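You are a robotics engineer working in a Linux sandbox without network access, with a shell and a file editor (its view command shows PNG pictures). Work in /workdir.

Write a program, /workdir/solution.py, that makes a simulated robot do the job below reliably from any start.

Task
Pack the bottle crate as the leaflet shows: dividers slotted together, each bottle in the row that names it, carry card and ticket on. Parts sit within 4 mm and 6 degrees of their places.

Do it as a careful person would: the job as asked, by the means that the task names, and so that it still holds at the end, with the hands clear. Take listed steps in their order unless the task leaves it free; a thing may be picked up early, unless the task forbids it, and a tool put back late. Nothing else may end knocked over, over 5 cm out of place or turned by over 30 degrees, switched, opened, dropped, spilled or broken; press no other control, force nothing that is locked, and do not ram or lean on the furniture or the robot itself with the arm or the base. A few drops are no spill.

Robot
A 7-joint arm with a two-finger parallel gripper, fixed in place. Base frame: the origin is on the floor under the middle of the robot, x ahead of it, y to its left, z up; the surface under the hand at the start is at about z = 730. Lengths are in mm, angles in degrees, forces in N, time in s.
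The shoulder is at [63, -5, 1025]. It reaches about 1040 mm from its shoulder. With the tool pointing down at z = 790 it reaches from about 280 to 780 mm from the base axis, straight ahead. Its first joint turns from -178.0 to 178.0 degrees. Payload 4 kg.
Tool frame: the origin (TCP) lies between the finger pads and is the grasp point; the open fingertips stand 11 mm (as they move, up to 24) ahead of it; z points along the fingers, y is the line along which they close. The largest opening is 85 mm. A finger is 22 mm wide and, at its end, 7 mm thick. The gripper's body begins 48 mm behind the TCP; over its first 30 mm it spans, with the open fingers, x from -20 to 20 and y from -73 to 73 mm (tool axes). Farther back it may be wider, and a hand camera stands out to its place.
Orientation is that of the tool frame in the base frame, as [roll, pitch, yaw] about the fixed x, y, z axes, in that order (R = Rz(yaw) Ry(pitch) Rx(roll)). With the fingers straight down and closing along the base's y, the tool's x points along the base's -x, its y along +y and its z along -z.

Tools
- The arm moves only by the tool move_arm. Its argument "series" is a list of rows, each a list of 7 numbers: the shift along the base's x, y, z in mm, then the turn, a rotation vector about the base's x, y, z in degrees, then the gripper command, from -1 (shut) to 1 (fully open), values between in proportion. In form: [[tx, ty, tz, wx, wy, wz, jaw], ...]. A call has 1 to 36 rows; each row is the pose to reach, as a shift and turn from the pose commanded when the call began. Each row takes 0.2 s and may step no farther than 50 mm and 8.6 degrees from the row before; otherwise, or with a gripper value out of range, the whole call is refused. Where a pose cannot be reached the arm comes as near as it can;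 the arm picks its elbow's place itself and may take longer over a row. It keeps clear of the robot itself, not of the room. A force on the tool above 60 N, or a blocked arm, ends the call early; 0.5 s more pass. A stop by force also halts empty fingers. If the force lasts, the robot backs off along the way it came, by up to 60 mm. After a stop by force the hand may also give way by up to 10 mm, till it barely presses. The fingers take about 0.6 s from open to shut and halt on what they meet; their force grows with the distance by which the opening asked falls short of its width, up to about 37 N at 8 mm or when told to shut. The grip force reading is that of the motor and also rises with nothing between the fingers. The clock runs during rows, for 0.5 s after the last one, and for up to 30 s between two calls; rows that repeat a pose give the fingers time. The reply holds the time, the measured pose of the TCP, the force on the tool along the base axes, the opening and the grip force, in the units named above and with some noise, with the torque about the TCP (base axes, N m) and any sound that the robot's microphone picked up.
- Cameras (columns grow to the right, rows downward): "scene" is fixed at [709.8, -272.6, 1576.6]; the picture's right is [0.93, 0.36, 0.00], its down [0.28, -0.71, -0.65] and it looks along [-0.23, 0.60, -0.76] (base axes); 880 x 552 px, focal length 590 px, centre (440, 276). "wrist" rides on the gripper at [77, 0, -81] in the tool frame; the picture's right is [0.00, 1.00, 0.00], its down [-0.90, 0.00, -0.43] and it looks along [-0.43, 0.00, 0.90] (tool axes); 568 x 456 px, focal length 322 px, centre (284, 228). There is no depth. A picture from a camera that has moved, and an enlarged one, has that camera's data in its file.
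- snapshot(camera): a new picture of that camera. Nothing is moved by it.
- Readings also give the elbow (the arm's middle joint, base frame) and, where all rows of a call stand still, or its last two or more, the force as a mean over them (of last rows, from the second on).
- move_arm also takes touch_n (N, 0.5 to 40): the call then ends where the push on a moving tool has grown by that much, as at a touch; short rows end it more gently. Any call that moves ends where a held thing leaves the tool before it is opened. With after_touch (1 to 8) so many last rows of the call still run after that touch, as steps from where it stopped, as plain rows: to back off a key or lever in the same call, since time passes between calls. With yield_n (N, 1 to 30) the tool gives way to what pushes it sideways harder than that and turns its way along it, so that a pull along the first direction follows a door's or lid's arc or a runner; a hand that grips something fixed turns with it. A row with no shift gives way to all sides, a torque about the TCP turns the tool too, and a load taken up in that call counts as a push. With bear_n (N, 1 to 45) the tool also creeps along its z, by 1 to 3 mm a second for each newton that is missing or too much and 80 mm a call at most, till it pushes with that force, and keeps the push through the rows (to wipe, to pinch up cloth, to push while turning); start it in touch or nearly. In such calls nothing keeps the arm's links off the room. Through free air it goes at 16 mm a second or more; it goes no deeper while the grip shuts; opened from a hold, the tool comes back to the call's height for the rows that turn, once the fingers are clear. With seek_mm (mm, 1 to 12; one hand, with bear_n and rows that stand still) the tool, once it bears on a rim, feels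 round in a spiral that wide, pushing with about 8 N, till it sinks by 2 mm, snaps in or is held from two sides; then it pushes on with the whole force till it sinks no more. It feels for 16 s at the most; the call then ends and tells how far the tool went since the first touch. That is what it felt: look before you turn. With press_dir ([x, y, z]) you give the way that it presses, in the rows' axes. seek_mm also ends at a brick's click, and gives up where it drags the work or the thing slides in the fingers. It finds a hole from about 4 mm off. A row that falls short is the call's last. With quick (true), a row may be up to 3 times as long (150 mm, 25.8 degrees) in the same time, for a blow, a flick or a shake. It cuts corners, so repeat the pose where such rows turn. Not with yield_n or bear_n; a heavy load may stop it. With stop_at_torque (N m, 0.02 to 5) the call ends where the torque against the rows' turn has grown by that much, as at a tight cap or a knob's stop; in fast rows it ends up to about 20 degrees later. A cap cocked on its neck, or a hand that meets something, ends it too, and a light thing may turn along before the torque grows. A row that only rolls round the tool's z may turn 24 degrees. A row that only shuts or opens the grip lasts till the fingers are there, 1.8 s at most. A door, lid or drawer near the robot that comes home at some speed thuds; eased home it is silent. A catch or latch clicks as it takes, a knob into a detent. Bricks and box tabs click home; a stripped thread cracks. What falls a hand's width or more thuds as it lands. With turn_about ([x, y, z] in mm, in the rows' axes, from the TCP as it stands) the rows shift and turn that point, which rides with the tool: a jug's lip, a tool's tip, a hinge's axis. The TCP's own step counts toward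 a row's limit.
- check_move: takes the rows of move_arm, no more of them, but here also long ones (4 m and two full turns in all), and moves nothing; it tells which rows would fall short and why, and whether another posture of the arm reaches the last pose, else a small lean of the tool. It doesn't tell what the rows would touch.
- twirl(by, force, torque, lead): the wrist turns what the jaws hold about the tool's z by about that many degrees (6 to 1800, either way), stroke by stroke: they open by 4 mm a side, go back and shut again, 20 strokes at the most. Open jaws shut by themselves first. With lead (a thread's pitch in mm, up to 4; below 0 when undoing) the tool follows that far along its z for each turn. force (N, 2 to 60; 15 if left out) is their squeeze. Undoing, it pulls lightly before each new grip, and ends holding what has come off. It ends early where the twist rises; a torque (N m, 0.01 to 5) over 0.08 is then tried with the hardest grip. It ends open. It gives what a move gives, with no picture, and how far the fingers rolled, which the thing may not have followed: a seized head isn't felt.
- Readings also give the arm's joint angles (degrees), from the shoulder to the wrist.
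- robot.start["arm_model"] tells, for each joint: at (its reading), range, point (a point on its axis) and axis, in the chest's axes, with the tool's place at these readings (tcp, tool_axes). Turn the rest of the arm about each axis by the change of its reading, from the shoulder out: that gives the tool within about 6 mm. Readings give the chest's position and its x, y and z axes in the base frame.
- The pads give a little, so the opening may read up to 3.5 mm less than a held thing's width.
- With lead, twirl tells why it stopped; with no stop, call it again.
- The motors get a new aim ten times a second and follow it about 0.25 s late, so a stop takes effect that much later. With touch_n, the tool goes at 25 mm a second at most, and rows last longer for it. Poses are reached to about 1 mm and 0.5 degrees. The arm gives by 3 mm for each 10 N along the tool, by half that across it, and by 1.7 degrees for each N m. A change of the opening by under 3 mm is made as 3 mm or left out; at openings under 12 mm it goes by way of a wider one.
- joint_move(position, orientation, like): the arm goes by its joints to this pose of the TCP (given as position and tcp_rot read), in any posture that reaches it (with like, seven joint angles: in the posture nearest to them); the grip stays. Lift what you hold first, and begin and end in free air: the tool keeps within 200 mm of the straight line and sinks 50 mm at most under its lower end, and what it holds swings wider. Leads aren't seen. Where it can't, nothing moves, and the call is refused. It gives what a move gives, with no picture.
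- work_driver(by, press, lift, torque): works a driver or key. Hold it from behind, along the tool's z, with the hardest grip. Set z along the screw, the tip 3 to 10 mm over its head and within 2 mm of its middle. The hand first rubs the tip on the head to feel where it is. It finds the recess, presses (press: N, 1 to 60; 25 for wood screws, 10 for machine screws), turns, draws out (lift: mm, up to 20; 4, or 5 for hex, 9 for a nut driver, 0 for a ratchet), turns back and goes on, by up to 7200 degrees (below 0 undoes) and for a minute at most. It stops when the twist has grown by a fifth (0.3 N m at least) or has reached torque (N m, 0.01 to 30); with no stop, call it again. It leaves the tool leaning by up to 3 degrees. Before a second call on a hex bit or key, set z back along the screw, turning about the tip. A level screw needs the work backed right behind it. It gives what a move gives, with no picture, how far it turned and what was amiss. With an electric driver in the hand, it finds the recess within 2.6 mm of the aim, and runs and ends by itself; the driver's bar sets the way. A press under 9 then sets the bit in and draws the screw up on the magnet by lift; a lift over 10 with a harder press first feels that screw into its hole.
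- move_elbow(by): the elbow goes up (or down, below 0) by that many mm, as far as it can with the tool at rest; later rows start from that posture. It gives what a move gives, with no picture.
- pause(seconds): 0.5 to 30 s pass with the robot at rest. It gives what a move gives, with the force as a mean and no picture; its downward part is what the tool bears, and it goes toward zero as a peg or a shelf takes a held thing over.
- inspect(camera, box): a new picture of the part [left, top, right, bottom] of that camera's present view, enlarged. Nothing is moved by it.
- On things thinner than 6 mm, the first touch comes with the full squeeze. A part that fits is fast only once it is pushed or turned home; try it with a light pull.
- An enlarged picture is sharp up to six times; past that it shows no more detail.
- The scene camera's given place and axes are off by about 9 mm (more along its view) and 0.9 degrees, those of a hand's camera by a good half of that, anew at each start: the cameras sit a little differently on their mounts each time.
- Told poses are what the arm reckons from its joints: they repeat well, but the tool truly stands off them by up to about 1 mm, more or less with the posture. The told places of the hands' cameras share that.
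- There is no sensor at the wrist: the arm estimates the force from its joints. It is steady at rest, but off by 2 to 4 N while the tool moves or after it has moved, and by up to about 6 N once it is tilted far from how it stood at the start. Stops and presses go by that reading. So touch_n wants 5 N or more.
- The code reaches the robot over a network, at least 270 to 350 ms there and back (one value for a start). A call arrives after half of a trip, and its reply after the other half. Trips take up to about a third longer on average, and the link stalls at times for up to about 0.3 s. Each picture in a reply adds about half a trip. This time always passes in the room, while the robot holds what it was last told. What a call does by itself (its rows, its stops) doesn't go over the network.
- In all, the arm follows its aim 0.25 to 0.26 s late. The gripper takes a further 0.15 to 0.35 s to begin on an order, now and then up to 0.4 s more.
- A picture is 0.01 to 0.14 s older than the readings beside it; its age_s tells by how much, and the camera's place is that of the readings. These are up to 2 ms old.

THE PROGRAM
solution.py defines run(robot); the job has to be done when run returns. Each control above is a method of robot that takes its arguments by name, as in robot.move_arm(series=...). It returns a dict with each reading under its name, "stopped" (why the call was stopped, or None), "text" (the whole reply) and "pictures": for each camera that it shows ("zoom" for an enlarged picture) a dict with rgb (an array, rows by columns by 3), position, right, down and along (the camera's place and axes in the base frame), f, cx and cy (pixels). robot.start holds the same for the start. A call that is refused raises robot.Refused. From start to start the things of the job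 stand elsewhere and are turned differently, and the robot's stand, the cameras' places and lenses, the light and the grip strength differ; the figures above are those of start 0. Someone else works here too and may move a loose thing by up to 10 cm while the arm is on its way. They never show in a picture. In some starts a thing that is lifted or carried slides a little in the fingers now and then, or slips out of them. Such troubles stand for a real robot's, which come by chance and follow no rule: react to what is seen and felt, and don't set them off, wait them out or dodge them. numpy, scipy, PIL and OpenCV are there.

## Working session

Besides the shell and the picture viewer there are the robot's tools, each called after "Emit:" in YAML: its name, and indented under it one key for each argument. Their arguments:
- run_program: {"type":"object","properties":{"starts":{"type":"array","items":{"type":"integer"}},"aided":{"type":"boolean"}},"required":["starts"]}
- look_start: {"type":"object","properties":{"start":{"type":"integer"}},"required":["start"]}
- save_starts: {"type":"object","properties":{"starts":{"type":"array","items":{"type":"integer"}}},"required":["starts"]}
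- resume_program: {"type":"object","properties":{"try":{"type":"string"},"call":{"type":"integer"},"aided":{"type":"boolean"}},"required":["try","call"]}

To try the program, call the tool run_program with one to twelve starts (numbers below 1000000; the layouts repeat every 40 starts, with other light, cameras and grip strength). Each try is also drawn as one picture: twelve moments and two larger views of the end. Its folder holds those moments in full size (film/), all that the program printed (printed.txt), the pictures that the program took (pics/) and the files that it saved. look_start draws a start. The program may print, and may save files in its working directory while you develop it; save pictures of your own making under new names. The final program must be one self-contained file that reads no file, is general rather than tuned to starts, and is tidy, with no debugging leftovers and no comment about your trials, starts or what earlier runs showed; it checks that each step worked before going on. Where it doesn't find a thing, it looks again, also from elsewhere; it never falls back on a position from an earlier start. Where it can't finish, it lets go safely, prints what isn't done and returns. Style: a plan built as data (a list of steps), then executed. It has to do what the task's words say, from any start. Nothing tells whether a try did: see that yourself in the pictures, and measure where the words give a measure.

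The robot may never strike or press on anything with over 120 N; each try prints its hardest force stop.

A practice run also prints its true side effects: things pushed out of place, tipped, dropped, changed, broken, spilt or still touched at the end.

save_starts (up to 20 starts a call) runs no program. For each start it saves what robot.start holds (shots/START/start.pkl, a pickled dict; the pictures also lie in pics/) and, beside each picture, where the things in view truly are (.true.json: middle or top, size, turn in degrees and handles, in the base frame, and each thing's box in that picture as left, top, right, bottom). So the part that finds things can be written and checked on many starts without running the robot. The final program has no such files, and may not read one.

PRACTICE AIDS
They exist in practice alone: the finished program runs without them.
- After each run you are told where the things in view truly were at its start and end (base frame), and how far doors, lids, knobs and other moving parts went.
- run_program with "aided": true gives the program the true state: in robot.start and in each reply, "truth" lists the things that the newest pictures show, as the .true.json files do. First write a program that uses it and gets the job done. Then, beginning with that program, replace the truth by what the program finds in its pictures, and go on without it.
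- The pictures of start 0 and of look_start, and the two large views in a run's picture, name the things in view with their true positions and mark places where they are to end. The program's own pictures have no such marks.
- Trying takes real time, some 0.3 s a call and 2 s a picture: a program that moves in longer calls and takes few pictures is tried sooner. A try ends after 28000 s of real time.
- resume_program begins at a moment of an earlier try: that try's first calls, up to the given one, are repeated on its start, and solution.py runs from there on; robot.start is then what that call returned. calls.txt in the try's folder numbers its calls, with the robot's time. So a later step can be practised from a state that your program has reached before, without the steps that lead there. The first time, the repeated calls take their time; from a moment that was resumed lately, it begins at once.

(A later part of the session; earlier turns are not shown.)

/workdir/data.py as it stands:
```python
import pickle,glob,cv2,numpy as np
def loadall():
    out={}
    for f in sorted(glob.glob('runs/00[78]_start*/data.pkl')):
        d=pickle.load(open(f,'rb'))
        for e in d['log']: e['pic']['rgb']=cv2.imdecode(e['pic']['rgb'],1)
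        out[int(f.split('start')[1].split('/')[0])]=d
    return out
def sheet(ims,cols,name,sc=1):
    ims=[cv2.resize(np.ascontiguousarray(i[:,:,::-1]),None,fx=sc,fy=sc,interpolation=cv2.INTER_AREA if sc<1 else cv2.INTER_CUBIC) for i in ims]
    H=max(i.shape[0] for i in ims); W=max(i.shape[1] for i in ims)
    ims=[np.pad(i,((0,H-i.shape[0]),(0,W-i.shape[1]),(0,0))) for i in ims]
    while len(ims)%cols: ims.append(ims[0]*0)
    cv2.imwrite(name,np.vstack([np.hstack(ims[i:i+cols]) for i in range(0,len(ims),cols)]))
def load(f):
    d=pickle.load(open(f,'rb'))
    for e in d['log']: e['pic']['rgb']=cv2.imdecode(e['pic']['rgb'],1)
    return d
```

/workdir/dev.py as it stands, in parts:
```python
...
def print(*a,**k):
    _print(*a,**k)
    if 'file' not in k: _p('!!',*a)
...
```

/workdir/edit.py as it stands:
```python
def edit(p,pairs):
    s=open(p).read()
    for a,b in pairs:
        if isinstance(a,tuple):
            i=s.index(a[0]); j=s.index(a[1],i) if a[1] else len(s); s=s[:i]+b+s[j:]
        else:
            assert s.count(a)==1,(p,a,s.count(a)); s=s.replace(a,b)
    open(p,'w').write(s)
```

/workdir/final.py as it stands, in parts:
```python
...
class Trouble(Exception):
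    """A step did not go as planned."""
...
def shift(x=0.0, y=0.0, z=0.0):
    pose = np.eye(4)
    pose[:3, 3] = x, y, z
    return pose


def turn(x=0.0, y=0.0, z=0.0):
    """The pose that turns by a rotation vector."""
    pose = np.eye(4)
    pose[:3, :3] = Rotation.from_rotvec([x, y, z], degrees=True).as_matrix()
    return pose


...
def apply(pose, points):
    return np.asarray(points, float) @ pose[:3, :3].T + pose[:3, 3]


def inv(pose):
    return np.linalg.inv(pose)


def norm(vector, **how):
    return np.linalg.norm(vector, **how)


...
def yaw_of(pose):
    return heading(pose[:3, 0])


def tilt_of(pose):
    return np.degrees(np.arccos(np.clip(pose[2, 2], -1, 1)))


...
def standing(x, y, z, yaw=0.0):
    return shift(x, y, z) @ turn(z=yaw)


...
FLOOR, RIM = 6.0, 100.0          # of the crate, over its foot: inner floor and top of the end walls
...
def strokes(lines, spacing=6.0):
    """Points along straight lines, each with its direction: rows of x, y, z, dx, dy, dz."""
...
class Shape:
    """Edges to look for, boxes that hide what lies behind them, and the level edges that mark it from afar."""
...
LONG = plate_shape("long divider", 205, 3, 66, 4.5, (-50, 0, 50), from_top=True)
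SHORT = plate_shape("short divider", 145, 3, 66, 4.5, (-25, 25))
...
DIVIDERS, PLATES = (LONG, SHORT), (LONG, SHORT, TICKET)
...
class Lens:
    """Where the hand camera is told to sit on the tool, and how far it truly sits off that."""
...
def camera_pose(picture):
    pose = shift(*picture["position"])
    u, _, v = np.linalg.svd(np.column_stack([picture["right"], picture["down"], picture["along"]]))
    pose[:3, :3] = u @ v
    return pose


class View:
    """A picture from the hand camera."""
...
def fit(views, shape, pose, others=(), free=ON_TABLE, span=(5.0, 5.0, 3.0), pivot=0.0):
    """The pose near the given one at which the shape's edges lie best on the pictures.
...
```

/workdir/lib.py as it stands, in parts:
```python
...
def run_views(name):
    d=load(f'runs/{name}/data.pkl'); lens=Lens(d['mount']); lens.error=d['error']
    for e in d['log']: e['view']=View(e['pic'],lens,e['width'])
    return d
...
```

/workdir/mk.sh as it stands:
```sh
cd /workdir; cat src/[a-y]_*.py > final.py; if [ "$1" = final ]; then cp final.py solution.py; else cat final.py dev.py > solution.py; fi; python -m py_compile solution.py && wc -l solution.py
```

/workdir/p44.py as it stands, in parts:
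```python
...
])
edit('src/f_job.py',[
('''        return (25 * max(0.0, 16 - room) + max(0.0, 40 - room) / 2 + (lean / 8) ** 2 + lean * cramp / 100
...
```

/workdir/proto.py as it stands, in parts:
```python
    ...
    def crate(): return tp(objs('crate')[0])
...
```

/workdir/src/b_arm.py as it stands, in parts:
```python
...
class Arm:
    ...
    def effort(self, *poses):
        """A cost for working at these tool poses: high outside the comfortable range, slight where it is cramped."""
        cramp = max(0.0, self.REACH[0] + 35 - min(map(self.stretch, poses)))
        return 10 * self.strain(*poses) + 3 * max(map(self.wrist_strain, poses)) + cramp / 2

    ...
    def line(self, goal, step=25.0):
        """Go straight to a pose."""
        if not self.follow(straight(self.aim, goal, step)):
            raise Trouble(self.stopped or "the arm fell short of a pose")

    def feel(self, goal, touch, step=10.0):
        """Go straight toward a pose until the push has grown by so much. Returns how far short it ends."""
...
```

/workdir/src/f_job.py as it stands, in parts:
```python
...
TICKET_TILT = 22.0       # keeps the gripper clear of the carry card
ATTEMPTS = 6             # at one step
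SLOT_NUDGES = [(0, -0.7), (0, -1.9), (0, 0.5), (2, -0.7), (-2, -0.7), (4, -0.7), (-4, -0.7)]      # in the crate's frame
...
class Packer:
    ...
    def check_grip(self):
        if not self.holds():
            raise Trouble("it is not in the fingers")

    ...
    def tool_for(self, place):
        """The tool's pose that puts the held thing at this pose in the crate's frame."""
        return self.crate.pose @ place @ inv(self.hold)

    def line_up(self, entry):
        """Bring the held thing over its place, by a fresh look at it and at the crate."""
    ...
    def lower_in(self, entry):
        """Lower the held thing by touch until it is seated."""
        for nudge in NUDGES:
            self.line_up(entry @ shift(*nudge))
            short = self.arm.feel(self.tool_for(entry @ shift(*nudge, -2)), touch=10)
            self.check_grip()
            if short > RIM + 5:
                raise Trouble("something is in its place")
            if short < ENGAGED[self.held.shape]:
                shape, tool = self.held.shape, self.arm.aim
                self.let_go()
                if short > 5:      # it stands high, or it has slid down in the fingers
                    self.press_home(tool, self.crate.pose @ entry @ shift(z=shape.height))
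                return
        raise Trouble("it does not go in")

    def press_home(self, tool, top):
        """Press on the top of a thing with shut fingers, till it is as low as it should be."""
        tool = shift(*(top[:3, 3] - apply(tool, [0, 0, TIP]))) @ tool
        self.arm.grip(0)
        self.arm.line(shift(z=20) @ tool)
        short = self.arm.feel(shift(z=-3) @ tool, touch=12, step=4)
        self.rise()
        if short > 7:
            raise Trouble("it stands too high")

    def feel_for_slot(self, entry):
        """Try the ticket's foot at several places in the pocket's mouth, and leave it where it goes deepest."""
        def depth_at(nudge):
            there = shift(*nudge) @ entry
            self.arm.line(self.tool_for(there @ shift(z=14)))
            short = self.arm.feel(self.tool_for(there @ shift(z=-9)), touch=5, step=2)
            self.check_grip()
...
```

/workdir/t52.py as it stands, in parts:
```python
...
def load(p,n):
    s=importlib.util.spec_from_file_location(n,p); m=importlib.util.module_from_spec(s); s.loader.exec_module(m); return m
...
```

View /workdir/runs/044_start218/film.png

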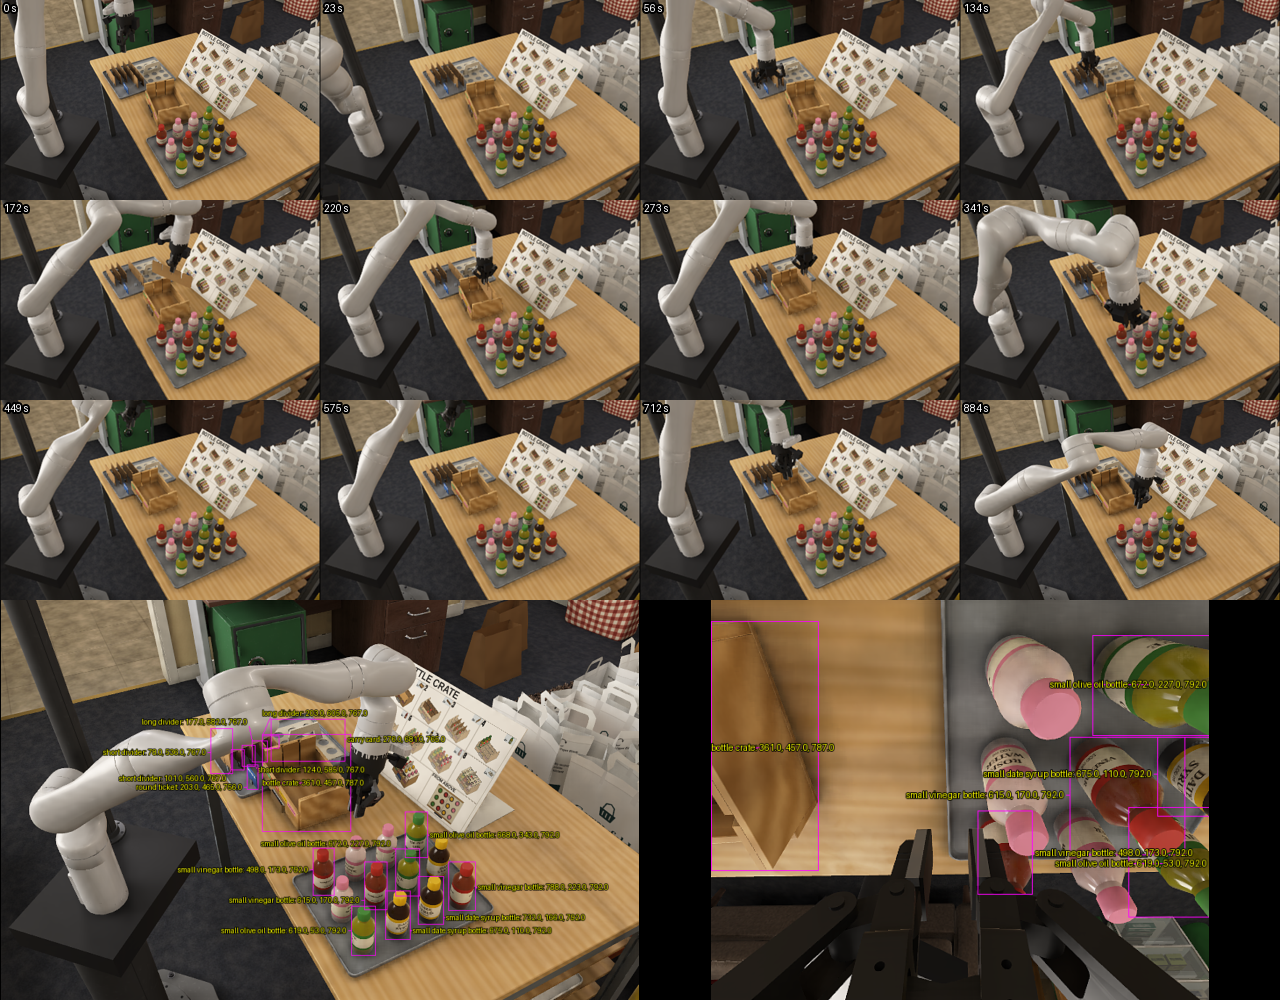

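```bash
cd /workdir && cat > t54.py <<'EOF'
from lib import *
d=run_views('044_start218')
ims=[]
for e in d['log']:
    if e['call'] in (47,52,94,107):
        print(e['call'],e['tag'],[(t['name'][:6],t['centre'],t['yaw'],t['tilt']) for t in e['truth'] if 'crate' in t['name'] and 'leaf' not in t['name'] or 'long' in t['name']], e['view'].tool[:3,3], yaw_of(e['view'].tool))
        ims.append(e['view'].rgb[...,::-1])
cv2.imwrite('/tmp/v.png',np.vstack([np.hstack(ims[:2]),np.hstack(ims[2:])]))
EOF
python t54.py; cat res.py; cat b6.py
```

```text
47 start/line_up [('bottle', [448.0, 399.0, 780.0], -54.0, 0), ('long d', [470.0, 418.0, 891.0], -55.0, 6), ('long d', [204.0, 603.0, 767.0], -43.0, 0)] [471.06 417.39 933.36] 125.3773965810725
52 start/line_up [('bottle', [449.0, 401.0, 835.0], -54.0, 3), ('long d', [470.0, 419.0, 893.0], -54.0, 5), ('long d', [204.0, 603.0, 767.0], -43.0, 0)] [471.37 417.6  934.94] 125.87010588146003
94 start/line_up [('bottle', [403.0, 431.0, 780.0], -53.0, 0), ('long d', [428.0, 446.0, 893.0], -52.0, 5), ('long d', [204.0, 603.0, 767.0], -43.0, 0)] [429.22 445.34 935.23] 127.55001048801891
107 start/line_up [('bottle', [403.0, 432.0, 837.0], -53.0, 3), ('long d', [424.0, 450.0, 892.0], -53.0, 5), ('long d', [204.0, 603.0, 767.0], -43.0, 0)] [424.73 448.59 934.67] 127.28545203871717
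"""usage: res.py bodyfile RUN:NDONE ... : build a solution.py that resumes with the state of one of these runs"""
import sys,pickle,subprocess,re,numpy as np
from lib import *
body=open(sys.argv[1]).read(); subprocess.run(['sh','mk.sh']); states=[]
for a in sys.argv[2:]:
    run,nd=a.split(':'); d=pickle.load(open(f'runs/{run}/data.pkl','rb'))
    line=[l for l in open(f'runs/{run}/log.txt') if '] stock' in l][0]
    P=lambda pat:[(int(x),int(y)) for n,x,y in re.findall('('+pat+r')\((-?\d+),(-?\d+)\)',line)]
    spots=P('olive|vineg|date |rose ')+[tuple(np.mean(P('short'),axis=0).tolist())]
    tk=[(t['name'].replace('round ',''),truthpose(t).tolist()) for t in d['truth'] if 'ticket' in t['name'] or 'card' in t['name']]
    st={k:v for k,v in d['start'].items() if k!='truth'}
    states.append(dict(start=st,mount=d['mount'].tolist(),error=d['error'].tolist(),crate=d['crate'].tolist(),nd=int(nd),spots=spots,tk=tk,f=int(run.split('start')[1])))
open('solution.py','a').write(f'''
_STATES={states!r}
def _resume(robot):
    import os
    d=_STATES[0]
    robot.start={{**d['start'],**robot.start}}
    r=robot.pause(seconds=0.5); robot.start={{**robot.start,**r,'pictures':robot.snapshot(camera='wrist')['pictures']}}
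    s=Packer(robot); s.lens.mount=np.array(d['mount']); s.lens.error=np.array(d['error'])
    s.done,s.todo=s.todo[:d['nd']],s.todo[d['nd']:]; s.crate=Thing(filled_crate(s.done),np.array(d['crate']),'crate')
    s.loose=[Thing(TICKET if 'tick' in n else CARD,np.array(p),n) for n,p in d['tk'] if n in [x.name for x in s.todo]]
    s.spots=[shift(x,y,734) for x,y in d['spots']]
    return s
def run(robot):
    _go(robot)
{body}
'''.replace("def run(robot):\n    _go(robot)\n",""))
print([round(s['f'],2) for s in states])
def _run(robot):
    s=_resume(robot); s.arm.jaw=s.arm.jaw_for(36)
    for k in range(3):
        try:
            s.carry_out(s.todo[0],s.recover()); print('step done'); break
        except Trouble as t: print('trouble',t)
    s.view_from(s.arm.aim)
```

View /tmp/v.png

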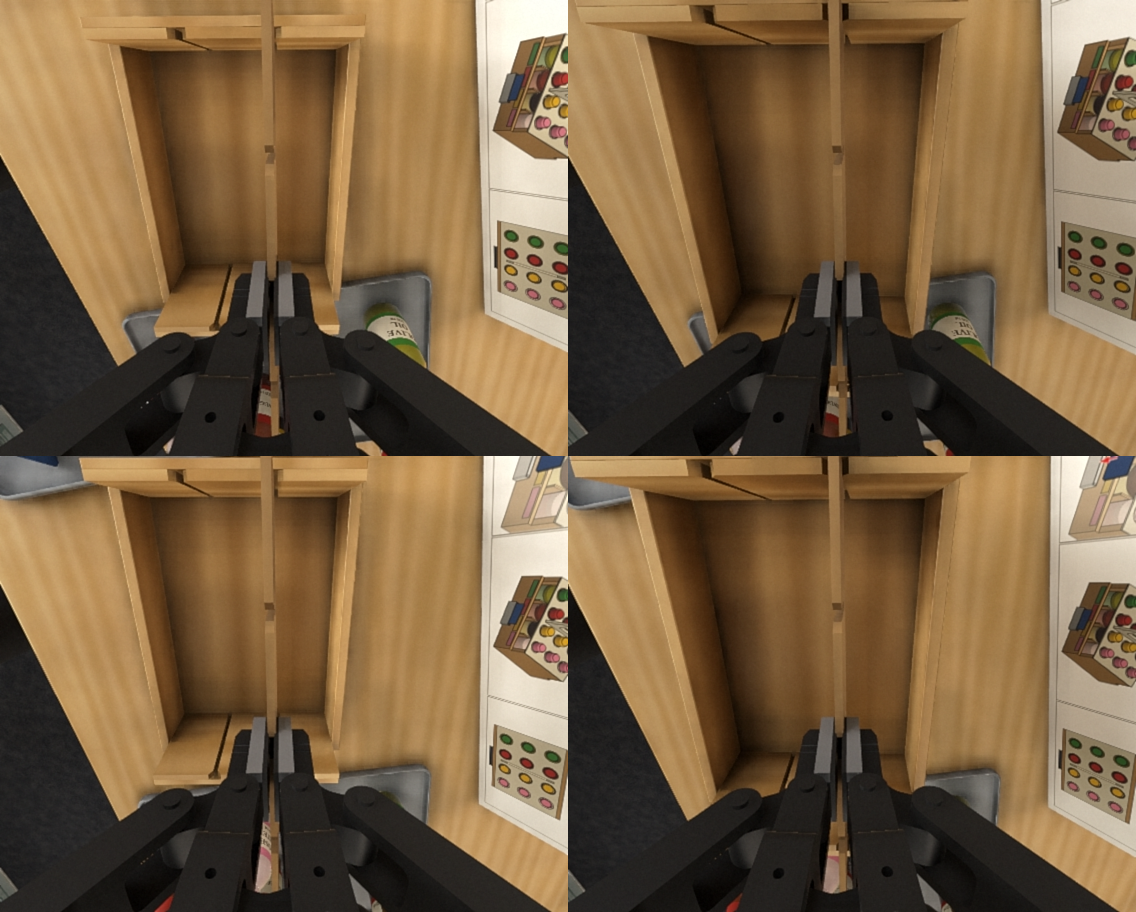

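```bash
cd /workdir && cat > t55.py <<'EOF'
from lib import *
import sys
n=0
for f in sorted(glob.glob('runs/0[234]*/data.pkl')):
    run=f.split('/')[1]
    if int(run[:3]) not in (20,35,38,43,44): continue
    d=pickle.load(open(f,'rb')); depth=32 if int(run[:3])>=43 else 18
    for e in d['log']:
        if not e['tag'].endswith('line_up') or not e['truth'] or not 1.5<e['width']<3.6: continue
        tool=camera_pose(e['pic'])@inv(d['mount'])
        c=[t for t in e['truth'] if ('divider' in t['name'] or 'ticket' in t['name']) and norm(np.array(t['centre'])-tool[:3,3])<70]
        if not c: continue
        t=c[0]; n+=1
        off=np.array(t['centre'])-apply(tool,[0,0,24]); along=off@np.r_[tool[:2,0],0]/norm(tool[:2,0])
        if 'ticket' in t['name']: continue
        slide=-off[2]-(33-depth)
        if abs(slide)>2.6 or t['tilt']>1 or abs(along)>2.5: print(run,e['call'],t['name'],'slide %.1f along %.1f tilt %d'%(slide,along,t['tilt']))
print(n)
EOF
python t55.py
```

```text
020_start42 120 short divider slide 13.9 along -0.5 tilt 1
020_start42 125 short divider slide 14.5 along 0.2 tilt 1
020_start42 130 short divider slide 14.3 along 0.0 tilt 0
020_start42 135 short divider slide 13.8 along -0.0 tilt 0
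020_start42 140 short divider slide 14.2 along -0.1 tilt 0
020_start42 145 short divider slide 13.8 along 0.2 tilt 2
020_start43 66 long divider slide 4.8 along -0.2 tilt 0
020_start53 91 long divider slide 5.7 along 2.6 tilt 0
020_start57 65 long divider slide 5.3 along -1.9 tilt 0
035_start125 276 short divider slide -8.9 along 1.4 tilt 8
035_start125 281 short divider slide -9.6 along 1.5 tilt 9
035_start125 286 short divider slide -9.7 along 1.4 tilt 10
035_start125 291 short divider slide -9.1 along 1.6 tilt 10
035_start125 296 short divider slide -9.5 along 1.2 tilt 11
035_start125 301 short divider slide -9.4 along 1.4 tilt 11
035_start127 63 long divider slide 3.6 along 0.0 tilt 0
035_start127 101 short divider slide 4.9 along 0.7 tilt 0
035_start127 122 short divider slide 5.4 along 0.5 tilt 0
035_start82 48 long divider slide 4.1 along 1.1 tilt 0
038_start160 47 long divider slide 3.9 along 0.3 tilt 0
038_start172 47 long divider slide 2.9 along -0.5 tilt 0
038_start174 139 short divider slide 16.0 along -2.9 tilt 8
038_start174 144 short divider slide 16.4 along -4.9 tilt 5
038_start177 99 short divider slide 4.4 along -0.9 tilt 0
038_start177 120 short divider slide 7.4 along 0.0 tilt 0
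043_start125 47 long divider slide 4.9 along 0.6 tilt 0
043_start160 116 short divider slide 5.4 along 1.2 tilt 0
044_start212 98 short divider slide 7.6 along -0.8 tilt 0
044_start218 47 long divider slide 17.4 along 1.1 tilt 6
044_start218 52 long divider slide 16.9 along 1.9 tilt 5
044_start218 60 long divider slide 16.9 along 1.7 tilt 5
044_start218 68 long divider slide 17.7 along 1.3 tilt 5
044_start218 73 long divider slide 16.9 along 1.4 tilt 5
044_start218 81 long divider slide 17.4 along 1.6 tilt 5
044_start218 89 long divider slide 17.1 along 1.1 tilt 5
044_start218 94 long divider slide 17.2 along 1.3 tilt 5
044_start218 102 long divider slide 17.4 along 0.9 tilt 5
044_start218 107 long divider slide 17.7 along 1.6 tilt 5
044_start218 115 long divider slide 17.6 along 1.4 tilt 5
044_start218 123 long divider slide 17.1 along 1.3 tilt 5
352
```

```bash
cd /workdir && cat > t56.py <<'EOF'
from lib import *
import sys
rows=[]
for f in sorted(glob.glob('runs/0[234]*/data.pkl')):
    run=f.split('/')[1]
    if int(run[:3]) not in (20,35,38,43,44): continue
    d=pickle.load(open(f,'rb')); depth=32 if int(run[:3])>=43 else 18
    lens=Lens(d['mount']); lens.error=d['error']
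    for e in d['log']:
        if not e['tag'].endswith('line_up') or not e['truth'] or not 1.5<e['width']<3.6: continue
        tool=camera_pose(e['pic'])@inv(d['mount'])
        c=[t for t in e['truth'] if ('divider' in t['name']) and norm(np.array(t['centre'])-tool[:3,3])<70]
        if not c: continue
        t=c[0]; off=np.array(t['centre'])-apply(tool,[0,0,24]); slide=-off[2]-(33-depth)
        pic=dict(e['pic']); pic['rgb']=cv2.imdecode(pic['rgb'],1)
        rows.append(dict(run=run,call=e['call'],pic=pic,lens=lens,width=e['width'],name=t['name'],depth=depth,slide=slide,tilt=t['tilt'],tool=tool))
pickle.dump([{**r,'lens':(r['lens'].mount,r['lens'].error),'pic':{**r['pic'],'rgb':r['pic']['rgb'][:, 200:370].copy()}} for r in rows],open('/tmp/held.pkl','wb'))
print(len(rows))
sel=[r for r in rows if r['depth']==32 and r['name'][0]=='s'][::6][:6]+[r for r in rows if r['depth']==32 and r['name'][0]=='l'][::12][:4]+[r for r in rows if r['slide']>7][::4][:6]
print([(r['run'],r['name'][0],round(r['slide']),r['tilt']) for r in sel])
cv2.imwrite('/tmp/v.png',np.hstack([r['pic']['rgb'][:,245:325,::-1] for r in sel]))
EOF
python t56.py
```

```text
292
[('043_start125', 's', 1, 0), ('043_start161', 's', 1, 0), ('043_start174', 's', 1, 0), ('043_start207', 's', 0, 0), ('044_start200', 's', 0, 0), ('044_start204', 's', 0, 0), ('043_start125', 'l', 5, 0), ('043_start207', 'l', 0, 0), ('044_start212', 'l', 0, 0), ('044_start218', 'l', 17, 6), ('020_start42', 's', 14, 1), ('020_start42', 's', 14, 0), ('038_start177', 's', 7, 0), ('044_start218', 'l', 17, 5), ('044_start218', 'l', 17, 5), ('044_start218', 'l', 18, 5)]
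```

View /tmp/v.png

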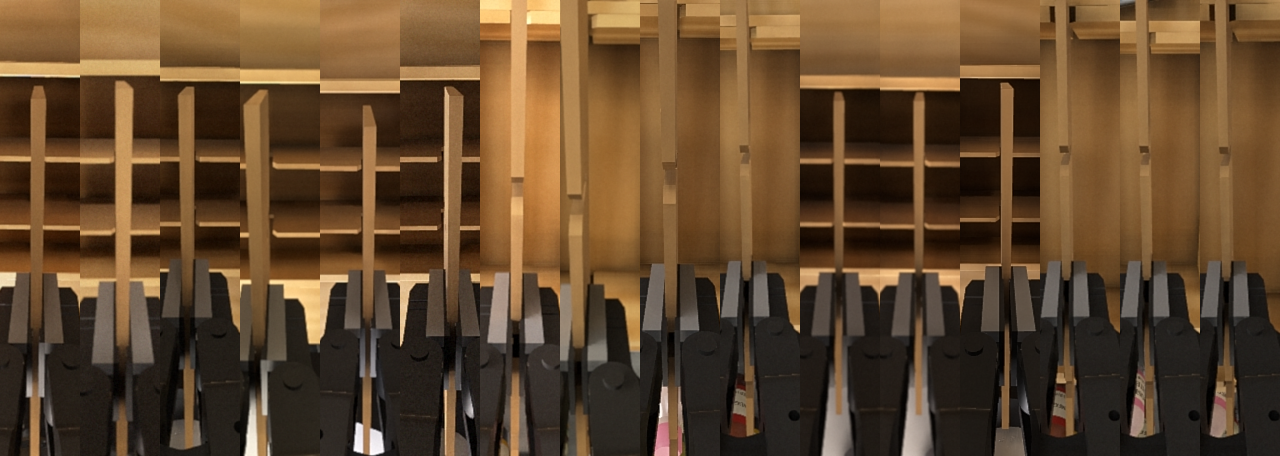

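```bash
cd /workdir && cat > t57.py <<'EOF'
from lib import *
rows=pickle.load(open('/tmp/held.pkl','rb'))
out=[]
for r in rows:
    pic=dict(r['pic']); pic['cx']-=200
    lens=Lens(r['lens'][0]); lens.error=r['lens'][1]
    v=View(pic,lens,r['width'])
    shape=LONG if r['name'][0]=='l' else SHORT
    # lean of the hand: divider stands upright
    tip=apply(v.tool,[0,0,24]); pose=standing(*tip[:2],tip[2]-(66-r['depth']),yaw_of(v.tool))
    x=shape.extent[0]
    spans=[(10,44),(56,100)] if shape is LONG else [(10,70)]
    top=Shape('top',66,strokes([[(a,s*1.5,66),(b,s*1.5,66)] for a,b in spans for s in (-1,1)],2.0),shape.boxes,shape.outline)
    f=fit([v],top,pose,free=(2,1,5),span=(24.,1.5,1.0))
    d=inv(pose)@f.pose
    out.append((r['run'],r['call'],r['name'][0],r['slide'],r['tilt'],-d[2,3],d[1,3],f.support,f.count,180-tilt_of(v.tool)))
e=np.array([o[5]-o[3] for o in out]); print(np.percentile(e,[0,2,10,25,50,75,90,98,100]))
for o in out:
    if o[3]>7 or o[5]>6 or abs(o[5]-o[3])>8: print(o[:3],np.round(o[3:],1))
EOF
python t57.py
```

```text
[-36.91 -26.78 -21.51 -17.15  -7.05  -3.69  -2.54  -0.78   0.7 ]
('020_start41', 48, 'l') [  0.3   0.  -16.7  -0.3   1.   60.    0.2]
('020_start41', 66, 'l') [ -0.2   0.  -17.5  -0.4   1.   60.    0.1]
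('020_start41', 84, 's') [  0.3   0.  -15.3  -0.4   1.   58.    0.2]
('020_start41', 102, 's') [  0.6   0.  -15.5  -0.3   1.   58.    0.2]
('020_start41', 120, 's') [  1.    0.  -15.5  -0.3   1.   58.    0.1]
('020_start42', 84, 's') [ 0.1  0.  -9.  -0.1  0.8 58.   0.3]
('020_start42', 102, 's') [  0.4   0.  -10.7  -0.1   0.9  58.    0.3]
('020_start42', 120, 's') [13.9  1.  -1.3 -0.3  0.9 58.   0.3]
('020_start42', 125, 's') [14.5  1.  -2.3 -0.5  0.9 58.   0.2]
('020_start42', 130, 's') [14.3  0.  -1.8 -0.3  0.9 58.   0. ]
('020_start42', 135, 's') [13.8  0.  -1.6 -0.4  0.8 58.   0.1]
('020_start42', 140, 's') [14.2  0.  -0.8 -0.2  0.8 58.   0.1]
('020_start42', 145, 's') [ 13.8   2.  -20.6  -0.8   0.9  59.    0.1]
('020_start43', 48, 'l') [ -0.1   0.  -14.6   0.8   1.   62.    0.2]
('020_start43', 66, 'l') [  4.8   0.  -14.3   1.1   1.   62.    0.2]
('020_start43', 88, 's') [ -0.2   0.  -15.6   1.2   1.   58.    0.5]
('020_start43', 106, 's') [  0.6   0.  -14.1   1.1   1.   58.    0.2]
('020_start43', 124, 's') [  0.    0.  -16.1   1.1   1.   58.    0.4]
('020_start44', 50, 'l') [  0.3   0.  -22.7   2.    1.   64.    0.2]
('020_start44', 68, 'l') [  0.6   0.  -23.3   2.    1.   64.    0.2]
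('020_start46', 49, 'l') [  0.6   0.  -17.7   1.4   1.   64.    0.1]
('020_start46', 67, 'l') [  0.4   0.  -18.8   1.4   1.   63.    0.1]
('020_start46', 85, 's') [  0.2   0.  -21.3   1.6   0.9  55.    0.4]
('020_start46', 103, 's') [  1.    0.  -20.9   1.6   0.9  55.    0.5]
('020_start46', 121, 's') [ -0.2   0.  -21.2   1.4   0.9  54.    0.1]
('020_start49', 86, 's') [  0.8   0.  -26.2  -1.6   0.9  54.    0.2]
('020_start49', 104, 's') [  0.3   0.  -26.7  -1.6   1.   54.    0. ]
('020_start49', 122, 's') [  0.7   0.  -26.5  -1.8   1.   54.    0.2]
('020_start50', 80, 's') [  0.5   0.  -10.2   0.5   0.9  60.    5.3]
('020_start50', 98, 's') [  0.3   0.  -10.7   0.6   0.9  60.   10.2]
('020_start50', 116, 's') [  0.2   0.  -12.6   0.8   1.   60.   10.2]
('035_start120', 47, 'l') [  0.2   0.  -18.7   0.9   1.   66.    0.1]
('035_start120', 64, 'l') [  0.9   0.  -18.7   0.8   1.   66.    0.2]
('035_start120', 81, 's') [ -0.2   0.  -18.7   0.9   1.   58.    0.4]
('035_start120', 98, 's') [  0.2   0.  -18.6   0.8   1.   58.    0.2]
('035_start120', 115, 's') [  1.5   0.  -17.9   0.8   1.   58.    0.3]
('035_start125', 139, 's') [  0.2   0.  -11.   -0.1   0.9  58.    0.2]
('035_start125', 276, 's') [ -8.9   8.  -20.4   0.3   0.9  60.   15.1]
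('035_start125', 281, 's') [ -9.6   9.  -21.7   0.5   1.   60.   14.9]
('035_start125', 286, 's') [ -9.7  10.  -21.8   0.3   0.9  60.   14.5]
('035_start125', 291, 's') [ -9.1  10.  -22.4   0.5   0.9  60.   14.9]
('035_start125', 296, 's') [ -9.5  11.  -21.6   0.5   0.9  60.   15. ]
('035_start125', 301, 's') [ -9.4  11.  -25.    0.6   0.9  60.   15. ]
('035_start127', 46, 'l') [ -0.1   0.  -20.4   1.6   1.   56.    0.2]
('035_start127', 63, 'l') [  3.6   0.  -19.1   1.5   1.   59.    0.1]
('035_start127', 80, 's') [  0.5   0.  -20.2   1.9   1.   55.    0.3]
('035_start127', 101, 's') [  4.9   0.  -17.    1.7   1.   56.    0.1]
('035_start127', 122, 's') [  5.4   0.  -17.2   1.7   1.   56.    0.2]
('035_start131', 64, 'l') [ 0.6  0.  -9.5 -0.4  1.  62.   5. ]
('035_start131', 81, 's') [ -0.2   0.  -20.4  -0.9   0.9  58.    0.1]
('035_start131', 98, 's') [  0.1   0.  -21.1  -0.9   0.9  59.    0.3]
('035_start131', 115, 's') [  0.3   0.  -21.1  -1.    0.9  59.    0.2]
('035_start133', 48, 'l') [ 0.1  0.  -9.4  1.   0.9 70.   0.1]
('035_start133', 65, 'l') [  1.    0.  -10.7   1.    1.   70.    0.1]
('035_start133', 82, 's') [  0.    0.  -15.7   1.4   0.9  58.    0.2]
('035_start133', 99, 's') [  0.6   0.  -16.6   1.5   1.   58.    0.4]
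('035_start133', 116, 's') [  1.    0.  -15.9   1.4   0.9  58.    0.2]
('035_start137', 65, 'l') [  0.    0.  -18.1  -1.    1.   74.    0.2]
('035_start137', 82, 's') [ -0.1   0.  -24.3  -1.4   0.9  54.    0.2]
('035_start137', 99, 's') [ -0.6   0.  -26.9  -1.2   0.9  54.    0.4]
('035_start137', 116, 's') [  0.2   0.  -24.2  -1.5   0.9  54.    0.3]
('035_start138', 47, 'l') [ -0.    0.  -19.8   1.1   1.   72.    0.3]
('035_start138', 64, 'l') [ -0.2   0.  -19.8   1.    1.   72.    0.2]
('035_start138', 81, 's') [ -0.4   0.  -19.6   0.9   0.9  58.    0.2]
('035_start138', 98, 's') [ -0.1   0.  -20.    1.    1.   58.    0.5]
('035_start138', 115, 's') [ -0.6   0.  -20.2   1.    1.   58.    0.4]
('038_start160', 47, 'l') [  3.9   0.  -20.2   1.8   1.   60.    0.3]
('038_start160', 68, 'l') [ -0.6   0.  -24.2   1.6   1.   60.    0.1]
('038_start160', 85, 's') [  0.3   0.  -24.3   1.6   0.9  54.    0.5]
('038_start160', 102, 's') [  0.4   0.  -23.7   1.7   1.   54.    0.2]
('038_start160', 280, 's') [  0.9   0.  -25.8   1.8   0.8  60.   15.2]
('038_start162', 47, 'l') [  0.2   0.  -18.    1.4   1.   55.    0.2]
('038_start162', 64, 'l') [ -0.    0.  -17.9   1.6   1.   55.    0.2]
('038_start162', 81, 's') [ -0.2   0.  -17.6   1.5   1.   56.    0. ]
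('038_start162', 98, 's') [ -1.1   0.  -18.8   1.5   1.   55.    0.4]
('038_start162', 115, 's') [ -0.7   0.  -18.8   1.4   1.   55.    0.1]
('038_start164', 102, 's') [ -0.8   0.  -25.8  -1.7   1.   54.    0.3]
('038_start164', 119, 's') [  0.2   0.  -25.5  -1.7   1.   54.    0.4]
('038_start170', 47, 'l') [  0.2   0.  -23.2  -1.    1.   66.   10.4]
('038_start170', 64, 'l') [  0.    0.  -22.6  -0.9   1.   64.   15.1]
('038_start170', 81, 's') [ -0.2   0.  -24.7  -0.8   1.   60.    5.2]
('038_start170', 98, 's') [ -1.    0.  -27.5  -0.8   0.9  60.   10.3]
('038_start170', 119, 's') [ -1.2   0.  -27.6  -0.7   1.   60.   10.1]
('038_start174', 83, 's') [  0.7   0.  -20.7  -0.8   1.   58.    0.4]
('038_start174', 139, 's') [ 16.    8.  -20.9  -0.9   0.7  60.   15.1]
('038_start174', 144, 's') [ 16.4   5.  -13.   -0.9   0.8  60.   14.9]
('038_start177', 48, 'l') [ -0.8   0.  -15.1   0.3   1.   64.    0.2]
('038_start177', 65, 'l') [ -0.3   0.  -15.8   0.4   1.   64.    0.2]
('038_start177', 82, 's') [ -0.3   1.  -16.7   0.6   1.   58.    0.3]
('038_start177', 99, 's') [  4.4   0.  -11.6   0.5   1.   58.    0.2]
('038_start177', 120, 's') [ 7.4  0.  -8.5  0.4  1.  58.   0. ]
('038_start179', 98, 's') [ 0.9  0.  -7.4  0.3  0.9 58.   0.3]
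('043_start160', 82, 's') [ -0.1   0.  -20.4   2.    1.   54.    0.4]
('043_start160', 99, 's') [  0.7   0.  -20.2   1.8   1.   54.    0.2]
('043_start160', 116, 's') [  5.4   0.  -17.    1.7   1.   54.    0.3]
('043_start161', 116, 's') [ 0.5  0.  -8.6  1.   1.  59.   0.4]
('043_start162', 47, 'l') [ -0.    0.  -15.    1.5   1.   52.    0.2]
('043_start162', 64, 'l') [ -0.    0.  -14.7   1.5   1.   52.    0.1]
('043_start162', 81, 's') [  0.3   0.  -14.9   1.6   1.   54.    0.1]
('043_start162', 98, 's') [ -0.3   0.  -15.4   1.6   1.   54.    0.4]
('043_start162', 115, 's') [ -0.    0.  -15.7   1.9   1.   54.    0.2]
('043_start174', 83, 's') [  0.6   0.  -16.3  -1.    1.   59.    0.1]
('043_start174', 100, 's') [  2.2   0.  -15.5  -0.9   1.   59.    0.1]
('043_start174', 117, 's') [  0.2   0.  -18.3  -1.1   1.   59.    0.2]
('043_start82', 99, 's') [ 0.5  0.  -8.4  1.5  1.  58.   0.1]
('044_start200', 48, 'l') [ -0.2   0.  -14.7   1.1   1.   73.    0.2]
('044_start200', 65, 'l') [  0.4   0.  -14.1   1.2   1.   73.    0. ]
('044_start200', 82, 's') [-0.5  0.  -9.9  0.7  0.9 58.   0.5]
('044_start200', 99, 's') [ -0.3   0.  -11.4   0.7   1.   58.    0.4]
('044_start200', 116, 's') [ -0.4   0.  -10.4   0.6   0.9  58.    0.3]
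('044_start204', 49, 'l') [ -0.7   0.  -19.8   1.4   1.   58.    0.2]
('044_start204', 66, 'l') [  0.3   0.  -19.3   1.5   1.   58.    0.2]
('044_start204', 83, 's') [  0.1   0.  -18.6   1.5   1.   54.    0.3]
('044_start204', 117, 's') [ -0.5   0.  -19.6   1.7   1.   54.    0.3]
('044_start206', 48, 'l') [ -0.1   0.  -15.6   0.8   1.   58.    0.1]
('044_start206', 65, 'l') [  0.1   0.  -15.7   0.8   1.   58.    0.2]
('044_start206', 82, 's') [  0.2   0.  -15.    0.7   1.   58.    0.1]
('044_start206', 99, 's') [ -0.2   0.  -15.1   0.7   1.   58.    0.2]
('044_start206', 116, 's') [  0.3   0.  -14.9   0.8   1.   59.    0.1]
('044_start212', 81, 's') [  0.3   0.  -14.2  -1.    1.   59.    0.3]
('044_start212', 98, 's') [ 7.6  0.  -8.1 -0.7  1.  59.   0.3]
('044_start212', 119, 's') [  0.2   0.  -14.4  -0.8   1.   59.    0.2]
('044_start215', 49, 'l') [  0.3   0.  -18.5   0.9   1.   59.    0.1]
('044_start215', 66, 'l') [  0.4   0.  -18.7   0.8   1.   59.    0.2]
('044_start215', 83, 's') [ -0.1   0.  -19.5   0.9   0.9  59.    0.1]
('044_start215', 100, 's') [ -0.3   0.  -19.8   1.    1.   59.    0.2]
('044_start215', 117, 's') [ -0.2   0.  -20.    1.1   1.   59.    0.3]
('044_start217', 46, 'l') [  0.1   0.  -15.7   1.4   1.   60.    0.2]
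('044_start217', 63, 'l') [  0.8   0.  -15.7   1.3   1.   60.    0.1]
('044_start217', 80, 's') [  0.5   0.  -15.1   1.7   0.9  54.    0.3]
('044_start217', 97, 's') [  0.3   0.  -15.7   1.8   1.   54.    0.5]
('044_start217', 114, 's') [  0.3   0.  -15.3   1.5   0.9  54.    0.2]
('044_start218', 47, 'l') [17.4  6.  12.1 -0.8  0.9 72.   0.1]
('044_start218', 52, 'l') [16.9  5.  17.6 -0.2  0.9 74.   0.2]
('044_start218', 60, 'l') [16.9  5.  16.9 -0.2  0.9 72.   0.2]
('044_start218', 68, 'l') [17.7  5.   5.4 -1.1  0.9 72.   0. ]
('044_start218', 73, 'l') [16.9  5.  -9.2 -1.4  0.9 66.   0.3]
('044_start218', 81, 'l') [17.4  5.  18.1 -0.1  1.  74.   0.1]
('044_start218', 89, 'l') [17.1  5.  12.9 -0.6  1.  72.   0.3]
('044_start218', 94, 'l') [17.2  5.  11.8 -0.8  1.  72.   0.2]
('044_start218', 102, 'l') [17.4  5.  12.6 -0.7  1.  72.   0.1]
('044_start218', 107, 'l') [17.7  5.  16.9 -0.2  1.  74.   0.1]
('044_start218', 115, 'l') [17.6  5.  17.3 -0.2  1.  74.   0.1]
('044_start218', 123, 'l') [17.1  5.  17.6 -0.4  0.9 74.   0.3]
('044_start243', 81, 's') [  0.4   0.  -17.4  -0.8   1.   58.    0.3]
('044_start243', 98, 's') [  0.2   0.  -16.9  -0.9   1.   58.    0.2]
('044_start243', 115, 's') [  0.5   0.  -16.8  -0.9   1.   59.    0.3]
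```

```bash
cd /workdir && cat > p45.py <<'EOF'
from edit import edit
edit('src/f_job.py',[
('''ATTEMPTS = 6 ''','''WALL_TOPS = {LONG: (0.0, 79.5, 57.5), SHORT: (104.5, 0.0, RIM)}      # where a divider can be pressed square
SAG = 60.0               # how much lower a divider may reach once it has slid and pivoted in the fingers
ATTEMPTS = 6 '''),
('''                    self.press_home(tool, self.crate.pose @ entry @ shift(z=shape.height))
                return
        raise Trouble("it does not go in")
''','''                    self.press_home(tool, self.crate.pose @ entry @ shift(z=shape.height))
                return
            if self.held.shape in DIVIDERS:
                self.square_up(entry)
        raise Trouble("it does not go in")

    def square_up(self, entry):
        """A divider that has pivoted in the fingers wedges: rock it loose and press its foot on top of a wall."""
        stuck = self.arm.aim @ self.hold
        for z, angle in ((8, 4), (16, -4), (24, 0)):
            self.arm.line(stuck @ shift(z=z) @ turn(y=angle) @ inv(self.hold), step=3)
        self.hold = self.hold @ shift(z=-SAG)
        x, y, z = WALL_TOPS[self.held.shape]
        wall = min((standing(side * x, side * y, z, yaw_of(entry)) for side in (-1, 1)),
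                   key=lambda wall: self.arm.effort(self.tool_for(wall)))
        self.line_up(wall)
        short = self.arm.feel(self.tool_for(wall @ shift(z=-SAG - 2)), touch=15)
        self.hold = self.hold @ shift(z=SAG + 2 - short)
        self.check_grip()
'''),
])
EOF
python p45.py && sh mk.sh; awk '/ticket lean/{f=1} f' runs/044_start215/log.txt | cut -c1-200 | grep -v stop: | head -24; python ev.py 044 | cut -c1-150
```

```text
1762 solution.py
[324 726s] ticket lean 35 strain 0 joints [ -8.  17.  -5. 109.   2.  54.   9.]
[328 733s]    take ticket sup 0.82 e 0.80 n 85 d [ 1.  -0.2  0. ] [ 0.   0.  -0.5] truth[-0.4 -0.6  0. ] yaw -0.4 tilt 0
[330 736s]    take ticket sup 1.00 e 1.00 n 44 d [-0.6  0.   0. ] [ 0.   0.  -0.1] truth[ 0.2 -0.7  0. ] yaw -0.3 tilt 0
[331 738s]    feel short -0.3 [-3.1  1.8  4. ] 20.8
[334 745s]    picked [  75.   34.   25.   89.    7.   88. -144.] 2.0
[337 754s]    check_crate crate sup 0.85 e 0.85 n 66 d [-1.3  1.6  0. ] [0.  0.  0.8] truth[ 2.  -2.5  0. ] yaw -0.8 tilt 0
[340 758s]    check_crate crate sup 0.85 e 0.91 n 71 d [ 0.9 -1.4  0. ] [ 0.   0.  -0.6] truth[ 1. -1.  0.] yaw -0.2 tilt 0
[342 760s]    check_crate crate sup 0.84 e 0.88 n 75 d [ 0.5 -0.7  0. ] [ 0.   0.  -0.3] truth[ 0.6 -0.3  0. ] yaw 0.1 tilt 0
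[344 764s]    feel short 12.2 [-1.8  4.4 -3.1] 2.0
[347 768s]    feel short 14.8 [-1.6  2.7 -6.4] 2.0
[350 773s]    feel short 15.7 [-4.8  2.8 -5.4] 2.0
[353 778s]    feel short 14.9 [-3.2  3.  -5.2] 2.0
[356 783s]    feel short 12.0 [-2.8  2.2 -6.1] 2.0
[359 787s]    feel short 17.4 [-3.3  2.8 -3.8] 2.0
[362 792s]    feel short 15.3 [-1.1  0.3 -3.5] 2.0
[365 796s]    feel short 14.6 [-3.1  1.7 -4.2] 2.0
[365 796s] !! ticket: it misses the pocket
[370 816s]    feel short 21.4 [-3.2  1.7  2.4] 2.0
[374 827s]    feel short 27.1 [-1.1  0.6  1.1] 2.0
[378 839s]    feel short 15.1 [-1.1  2.   2. ] 2.0
[380 843s]    let go [  65.   35.    8.   92.   13.   84. -153.]
[398 880s]    check_crate crate sup 0.79 e 0.76 n 154 d [ 0.3 -0.8  0. ] [ 0.  0. -0.] truth[ 0.6 -0.1  0. ] yaw -0.1 tilt 0
[400 882s]    check_crate crate sup 0.73 e 0.76 n 154 d [0.1 0.7 0. ] [ 0.   0.  -0.2] truth[ 0.5 -0.8  0. ] yaw 0.1 tilt 0
[400 882s]    blue 0.0
044_start200 15 worst b02:2.0,1.2,0 card:1.9,0.3,0 b10:1.9,-0.0,0 b20:1.8,-0.3,0 tilt 0 yaw 1.0 rows True card [[1.9, 0.3]]
044_start202 15 worst b20:-1.4,0.2,0 b11:-0.9,-1.0,0 S-1:-0.7,-1.0,0 card:-1.1,0.5,0 tilt 0 yaw 1.0 rows True card [[-1.1, 0.5]]
044_start204 15 worst b12:-1.3,1.9,0 b10:1.8,-0.1,0 b02:-0.4,1.5,0 b20:-0.0,1.4,0 tilt 0 yaw 1.0 rows True card [[0.2, -0.4], [0.4, 3.6], [-0.7, 0.6]]
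044_start206 15 worst b11:1.3,0.5,0 S+1:-0.7,-0.9,0 b12:-1.0,0.3,0 b01:0.9,-0.0,0 tilt 0 yaw 0.0 rows True card [[-0.3, 0.6]]
044_start212 15 worst b21:-2.4,1.3,0 b20:-1.7,1.5,0 b12:1.7,1.1,0 b00:1.5,-0.7,0 tilt 0 yaw 0.0 rows True card [[-0.7, 0.5]]
044_start213 15 worst b12:-0.4,1.4,0 b01:0.8,1.1,0 b02:0.2,1.2,0 S+1:-1.0,0.3,0 tilt 0 yaw 1.0 rows True card [[-0.4, 0.1]]
044_start214 15 worst b02:1.3,1.7,0 b10:1.4,1.6,0 b00:0.6,1.4,0 b12:0.9,1.1,0 tilt 0 yaw 0.0 rows True card [[-0.1, 0.7], [-0.8, 2.8], [-0.3, -0.3]]
044_start215 15 worst b11:1.4,0.5,0 b02:0.1,1.4,0 b01:1.1,0.6,0 b00:0.2,1.1,0 tilt 0 yaw 0.0 rows True card [[-0.4, 0.7], [-0.0, 3.7], [-0.4, 0.7]]
044_start216 15 worst ticket:2.1,-0.2,0 b01:0.0,-2.0,0 b00:0.0,-1.7,0 b10:-1.0,-0.1,0 tilt 0 yaw 1.0 rows True card [[0.3, -0.2]]
044_start217 15 worst card:1.1,3.5,0 b12:0.6,1.6,0 b20:0.0,1.7,0 b00:0.1,1.6,0 tilt 0 yaw 1.0 rows True card [[0.7, 0.6], [1.1, 3.5]]
044_start218 2 worst L+1:76.4,-16.7,186 L-1:67.9,17.8,186 tilt 5 yaw 43.0 rows True card []
044_start243 15 worst b20:1.3,-1.3,0 S-1:0.5,-1.2,0 b10:0.6,-1.1,0 b11:-0.3,-1.1,0 tilt 0 yaw 0.0 rows True card [[0.3, -0.8]]
```

Emit:
run_program:
  starts: [218]
  aided: true

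```text
start 218: the program ran to its end; ended at 772 s after 356 calls; force stops 0; side effects: none; picture: runs/045_start218/film.png
truly, at the start (base frame, mm): bottle crate middle [448.0, 399.0, 780.0], turned -54.0 degrees; short divider middle [78.0, 535.0, 767.0], turned -43.0 degrees; short divider middle [101.0, 560.0, 767.0], turned -43.0 degrees; short divider middle [124.0, 585.0, 767.0], turned -43.0 degrees; long divider middle [180.0, 579.0, 767.0], turned -43.0 degrees; long divider middle [204.0, 604.0, 767.0], turned -43.0 degrees; carry card middle [276.0, 681.0, 765.0], turned -43.0 degrees; round ticket middle [203.0, 464.0, 756.0], turned -43.0 degrees; small olive oil bottle middle [672.0, 227.0, 792.0], turned -146.0 degrees; small olive oil bottle middle [619.0, 53.0, 792.0], turned 29.0 degrees; small olive oil bottle middle [668.0, 343.0, 792.0], turned -72.0 degrees; small vinegar bottle middle [615.0, 170.0, 792.0], turned 103.0 degrees; small vinegar bottle middle [498.0, 173.0, 792.0], turned -45.0 degrees; small vinegar bottle middle [788.0, 223.0, 792.0], turned 2.0 degrees; small date syrup bottle middle [675.0, 110.0, 792.0], turned 140.0 degrees; small date syrup bottle middle [732.0, 166.0, 792.0], turned -109.0 degrees
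truly, at the end (base frame, mm): bottle crate middle [447.0, 399.0, 780.0], turned -54.0 degrees; short divider middle [451.0, 402.0, 769.0], turned -144.0 degrees; short divider middle [421.0, 442.0, 769.0], turned -144.0 degrees; short divider middle [479.0, 361.0, 769.0], turned -145.0 degrees; long divider middle [471.0, 416.0, 769.0], turned -54.0 degrees; long divider middle [430.0, 387.0, 769.0], turned -54.0 degrees; carry card middle [452.0, 403.0, 861.0], turned -54.0 degrees; round ticket middle [382.0, 351.0, 756.0], turned -54.0 degrees; small olive oil bottle middle [406.0, 463.0, 794.0], turned -50.0 degrees; small olive oil bottle middle [447.0, 491.0, 794.0], turned 140.0 degrees; small olive oil bottle middle [367.0, 432.0, 794.0], turned 24.0 degrees; small vinegar bottle middle [436.0, 423.0, 794.0], turned -161.0 degrees; small vinegar bottle middle [477.0, 450.0, 794.0], turned 51.0 degrees; small vinegar bottle middle [397.0, 392.0, 794.0], turned 98.0 degrees; small date syrup bottle middle [506.0, 411.0, 794.0], turned -110.0 degrees; small date syrup bottle middle [466.0, 382.0, 794.0], turned 2.0 degrees
The crate is packed.
```

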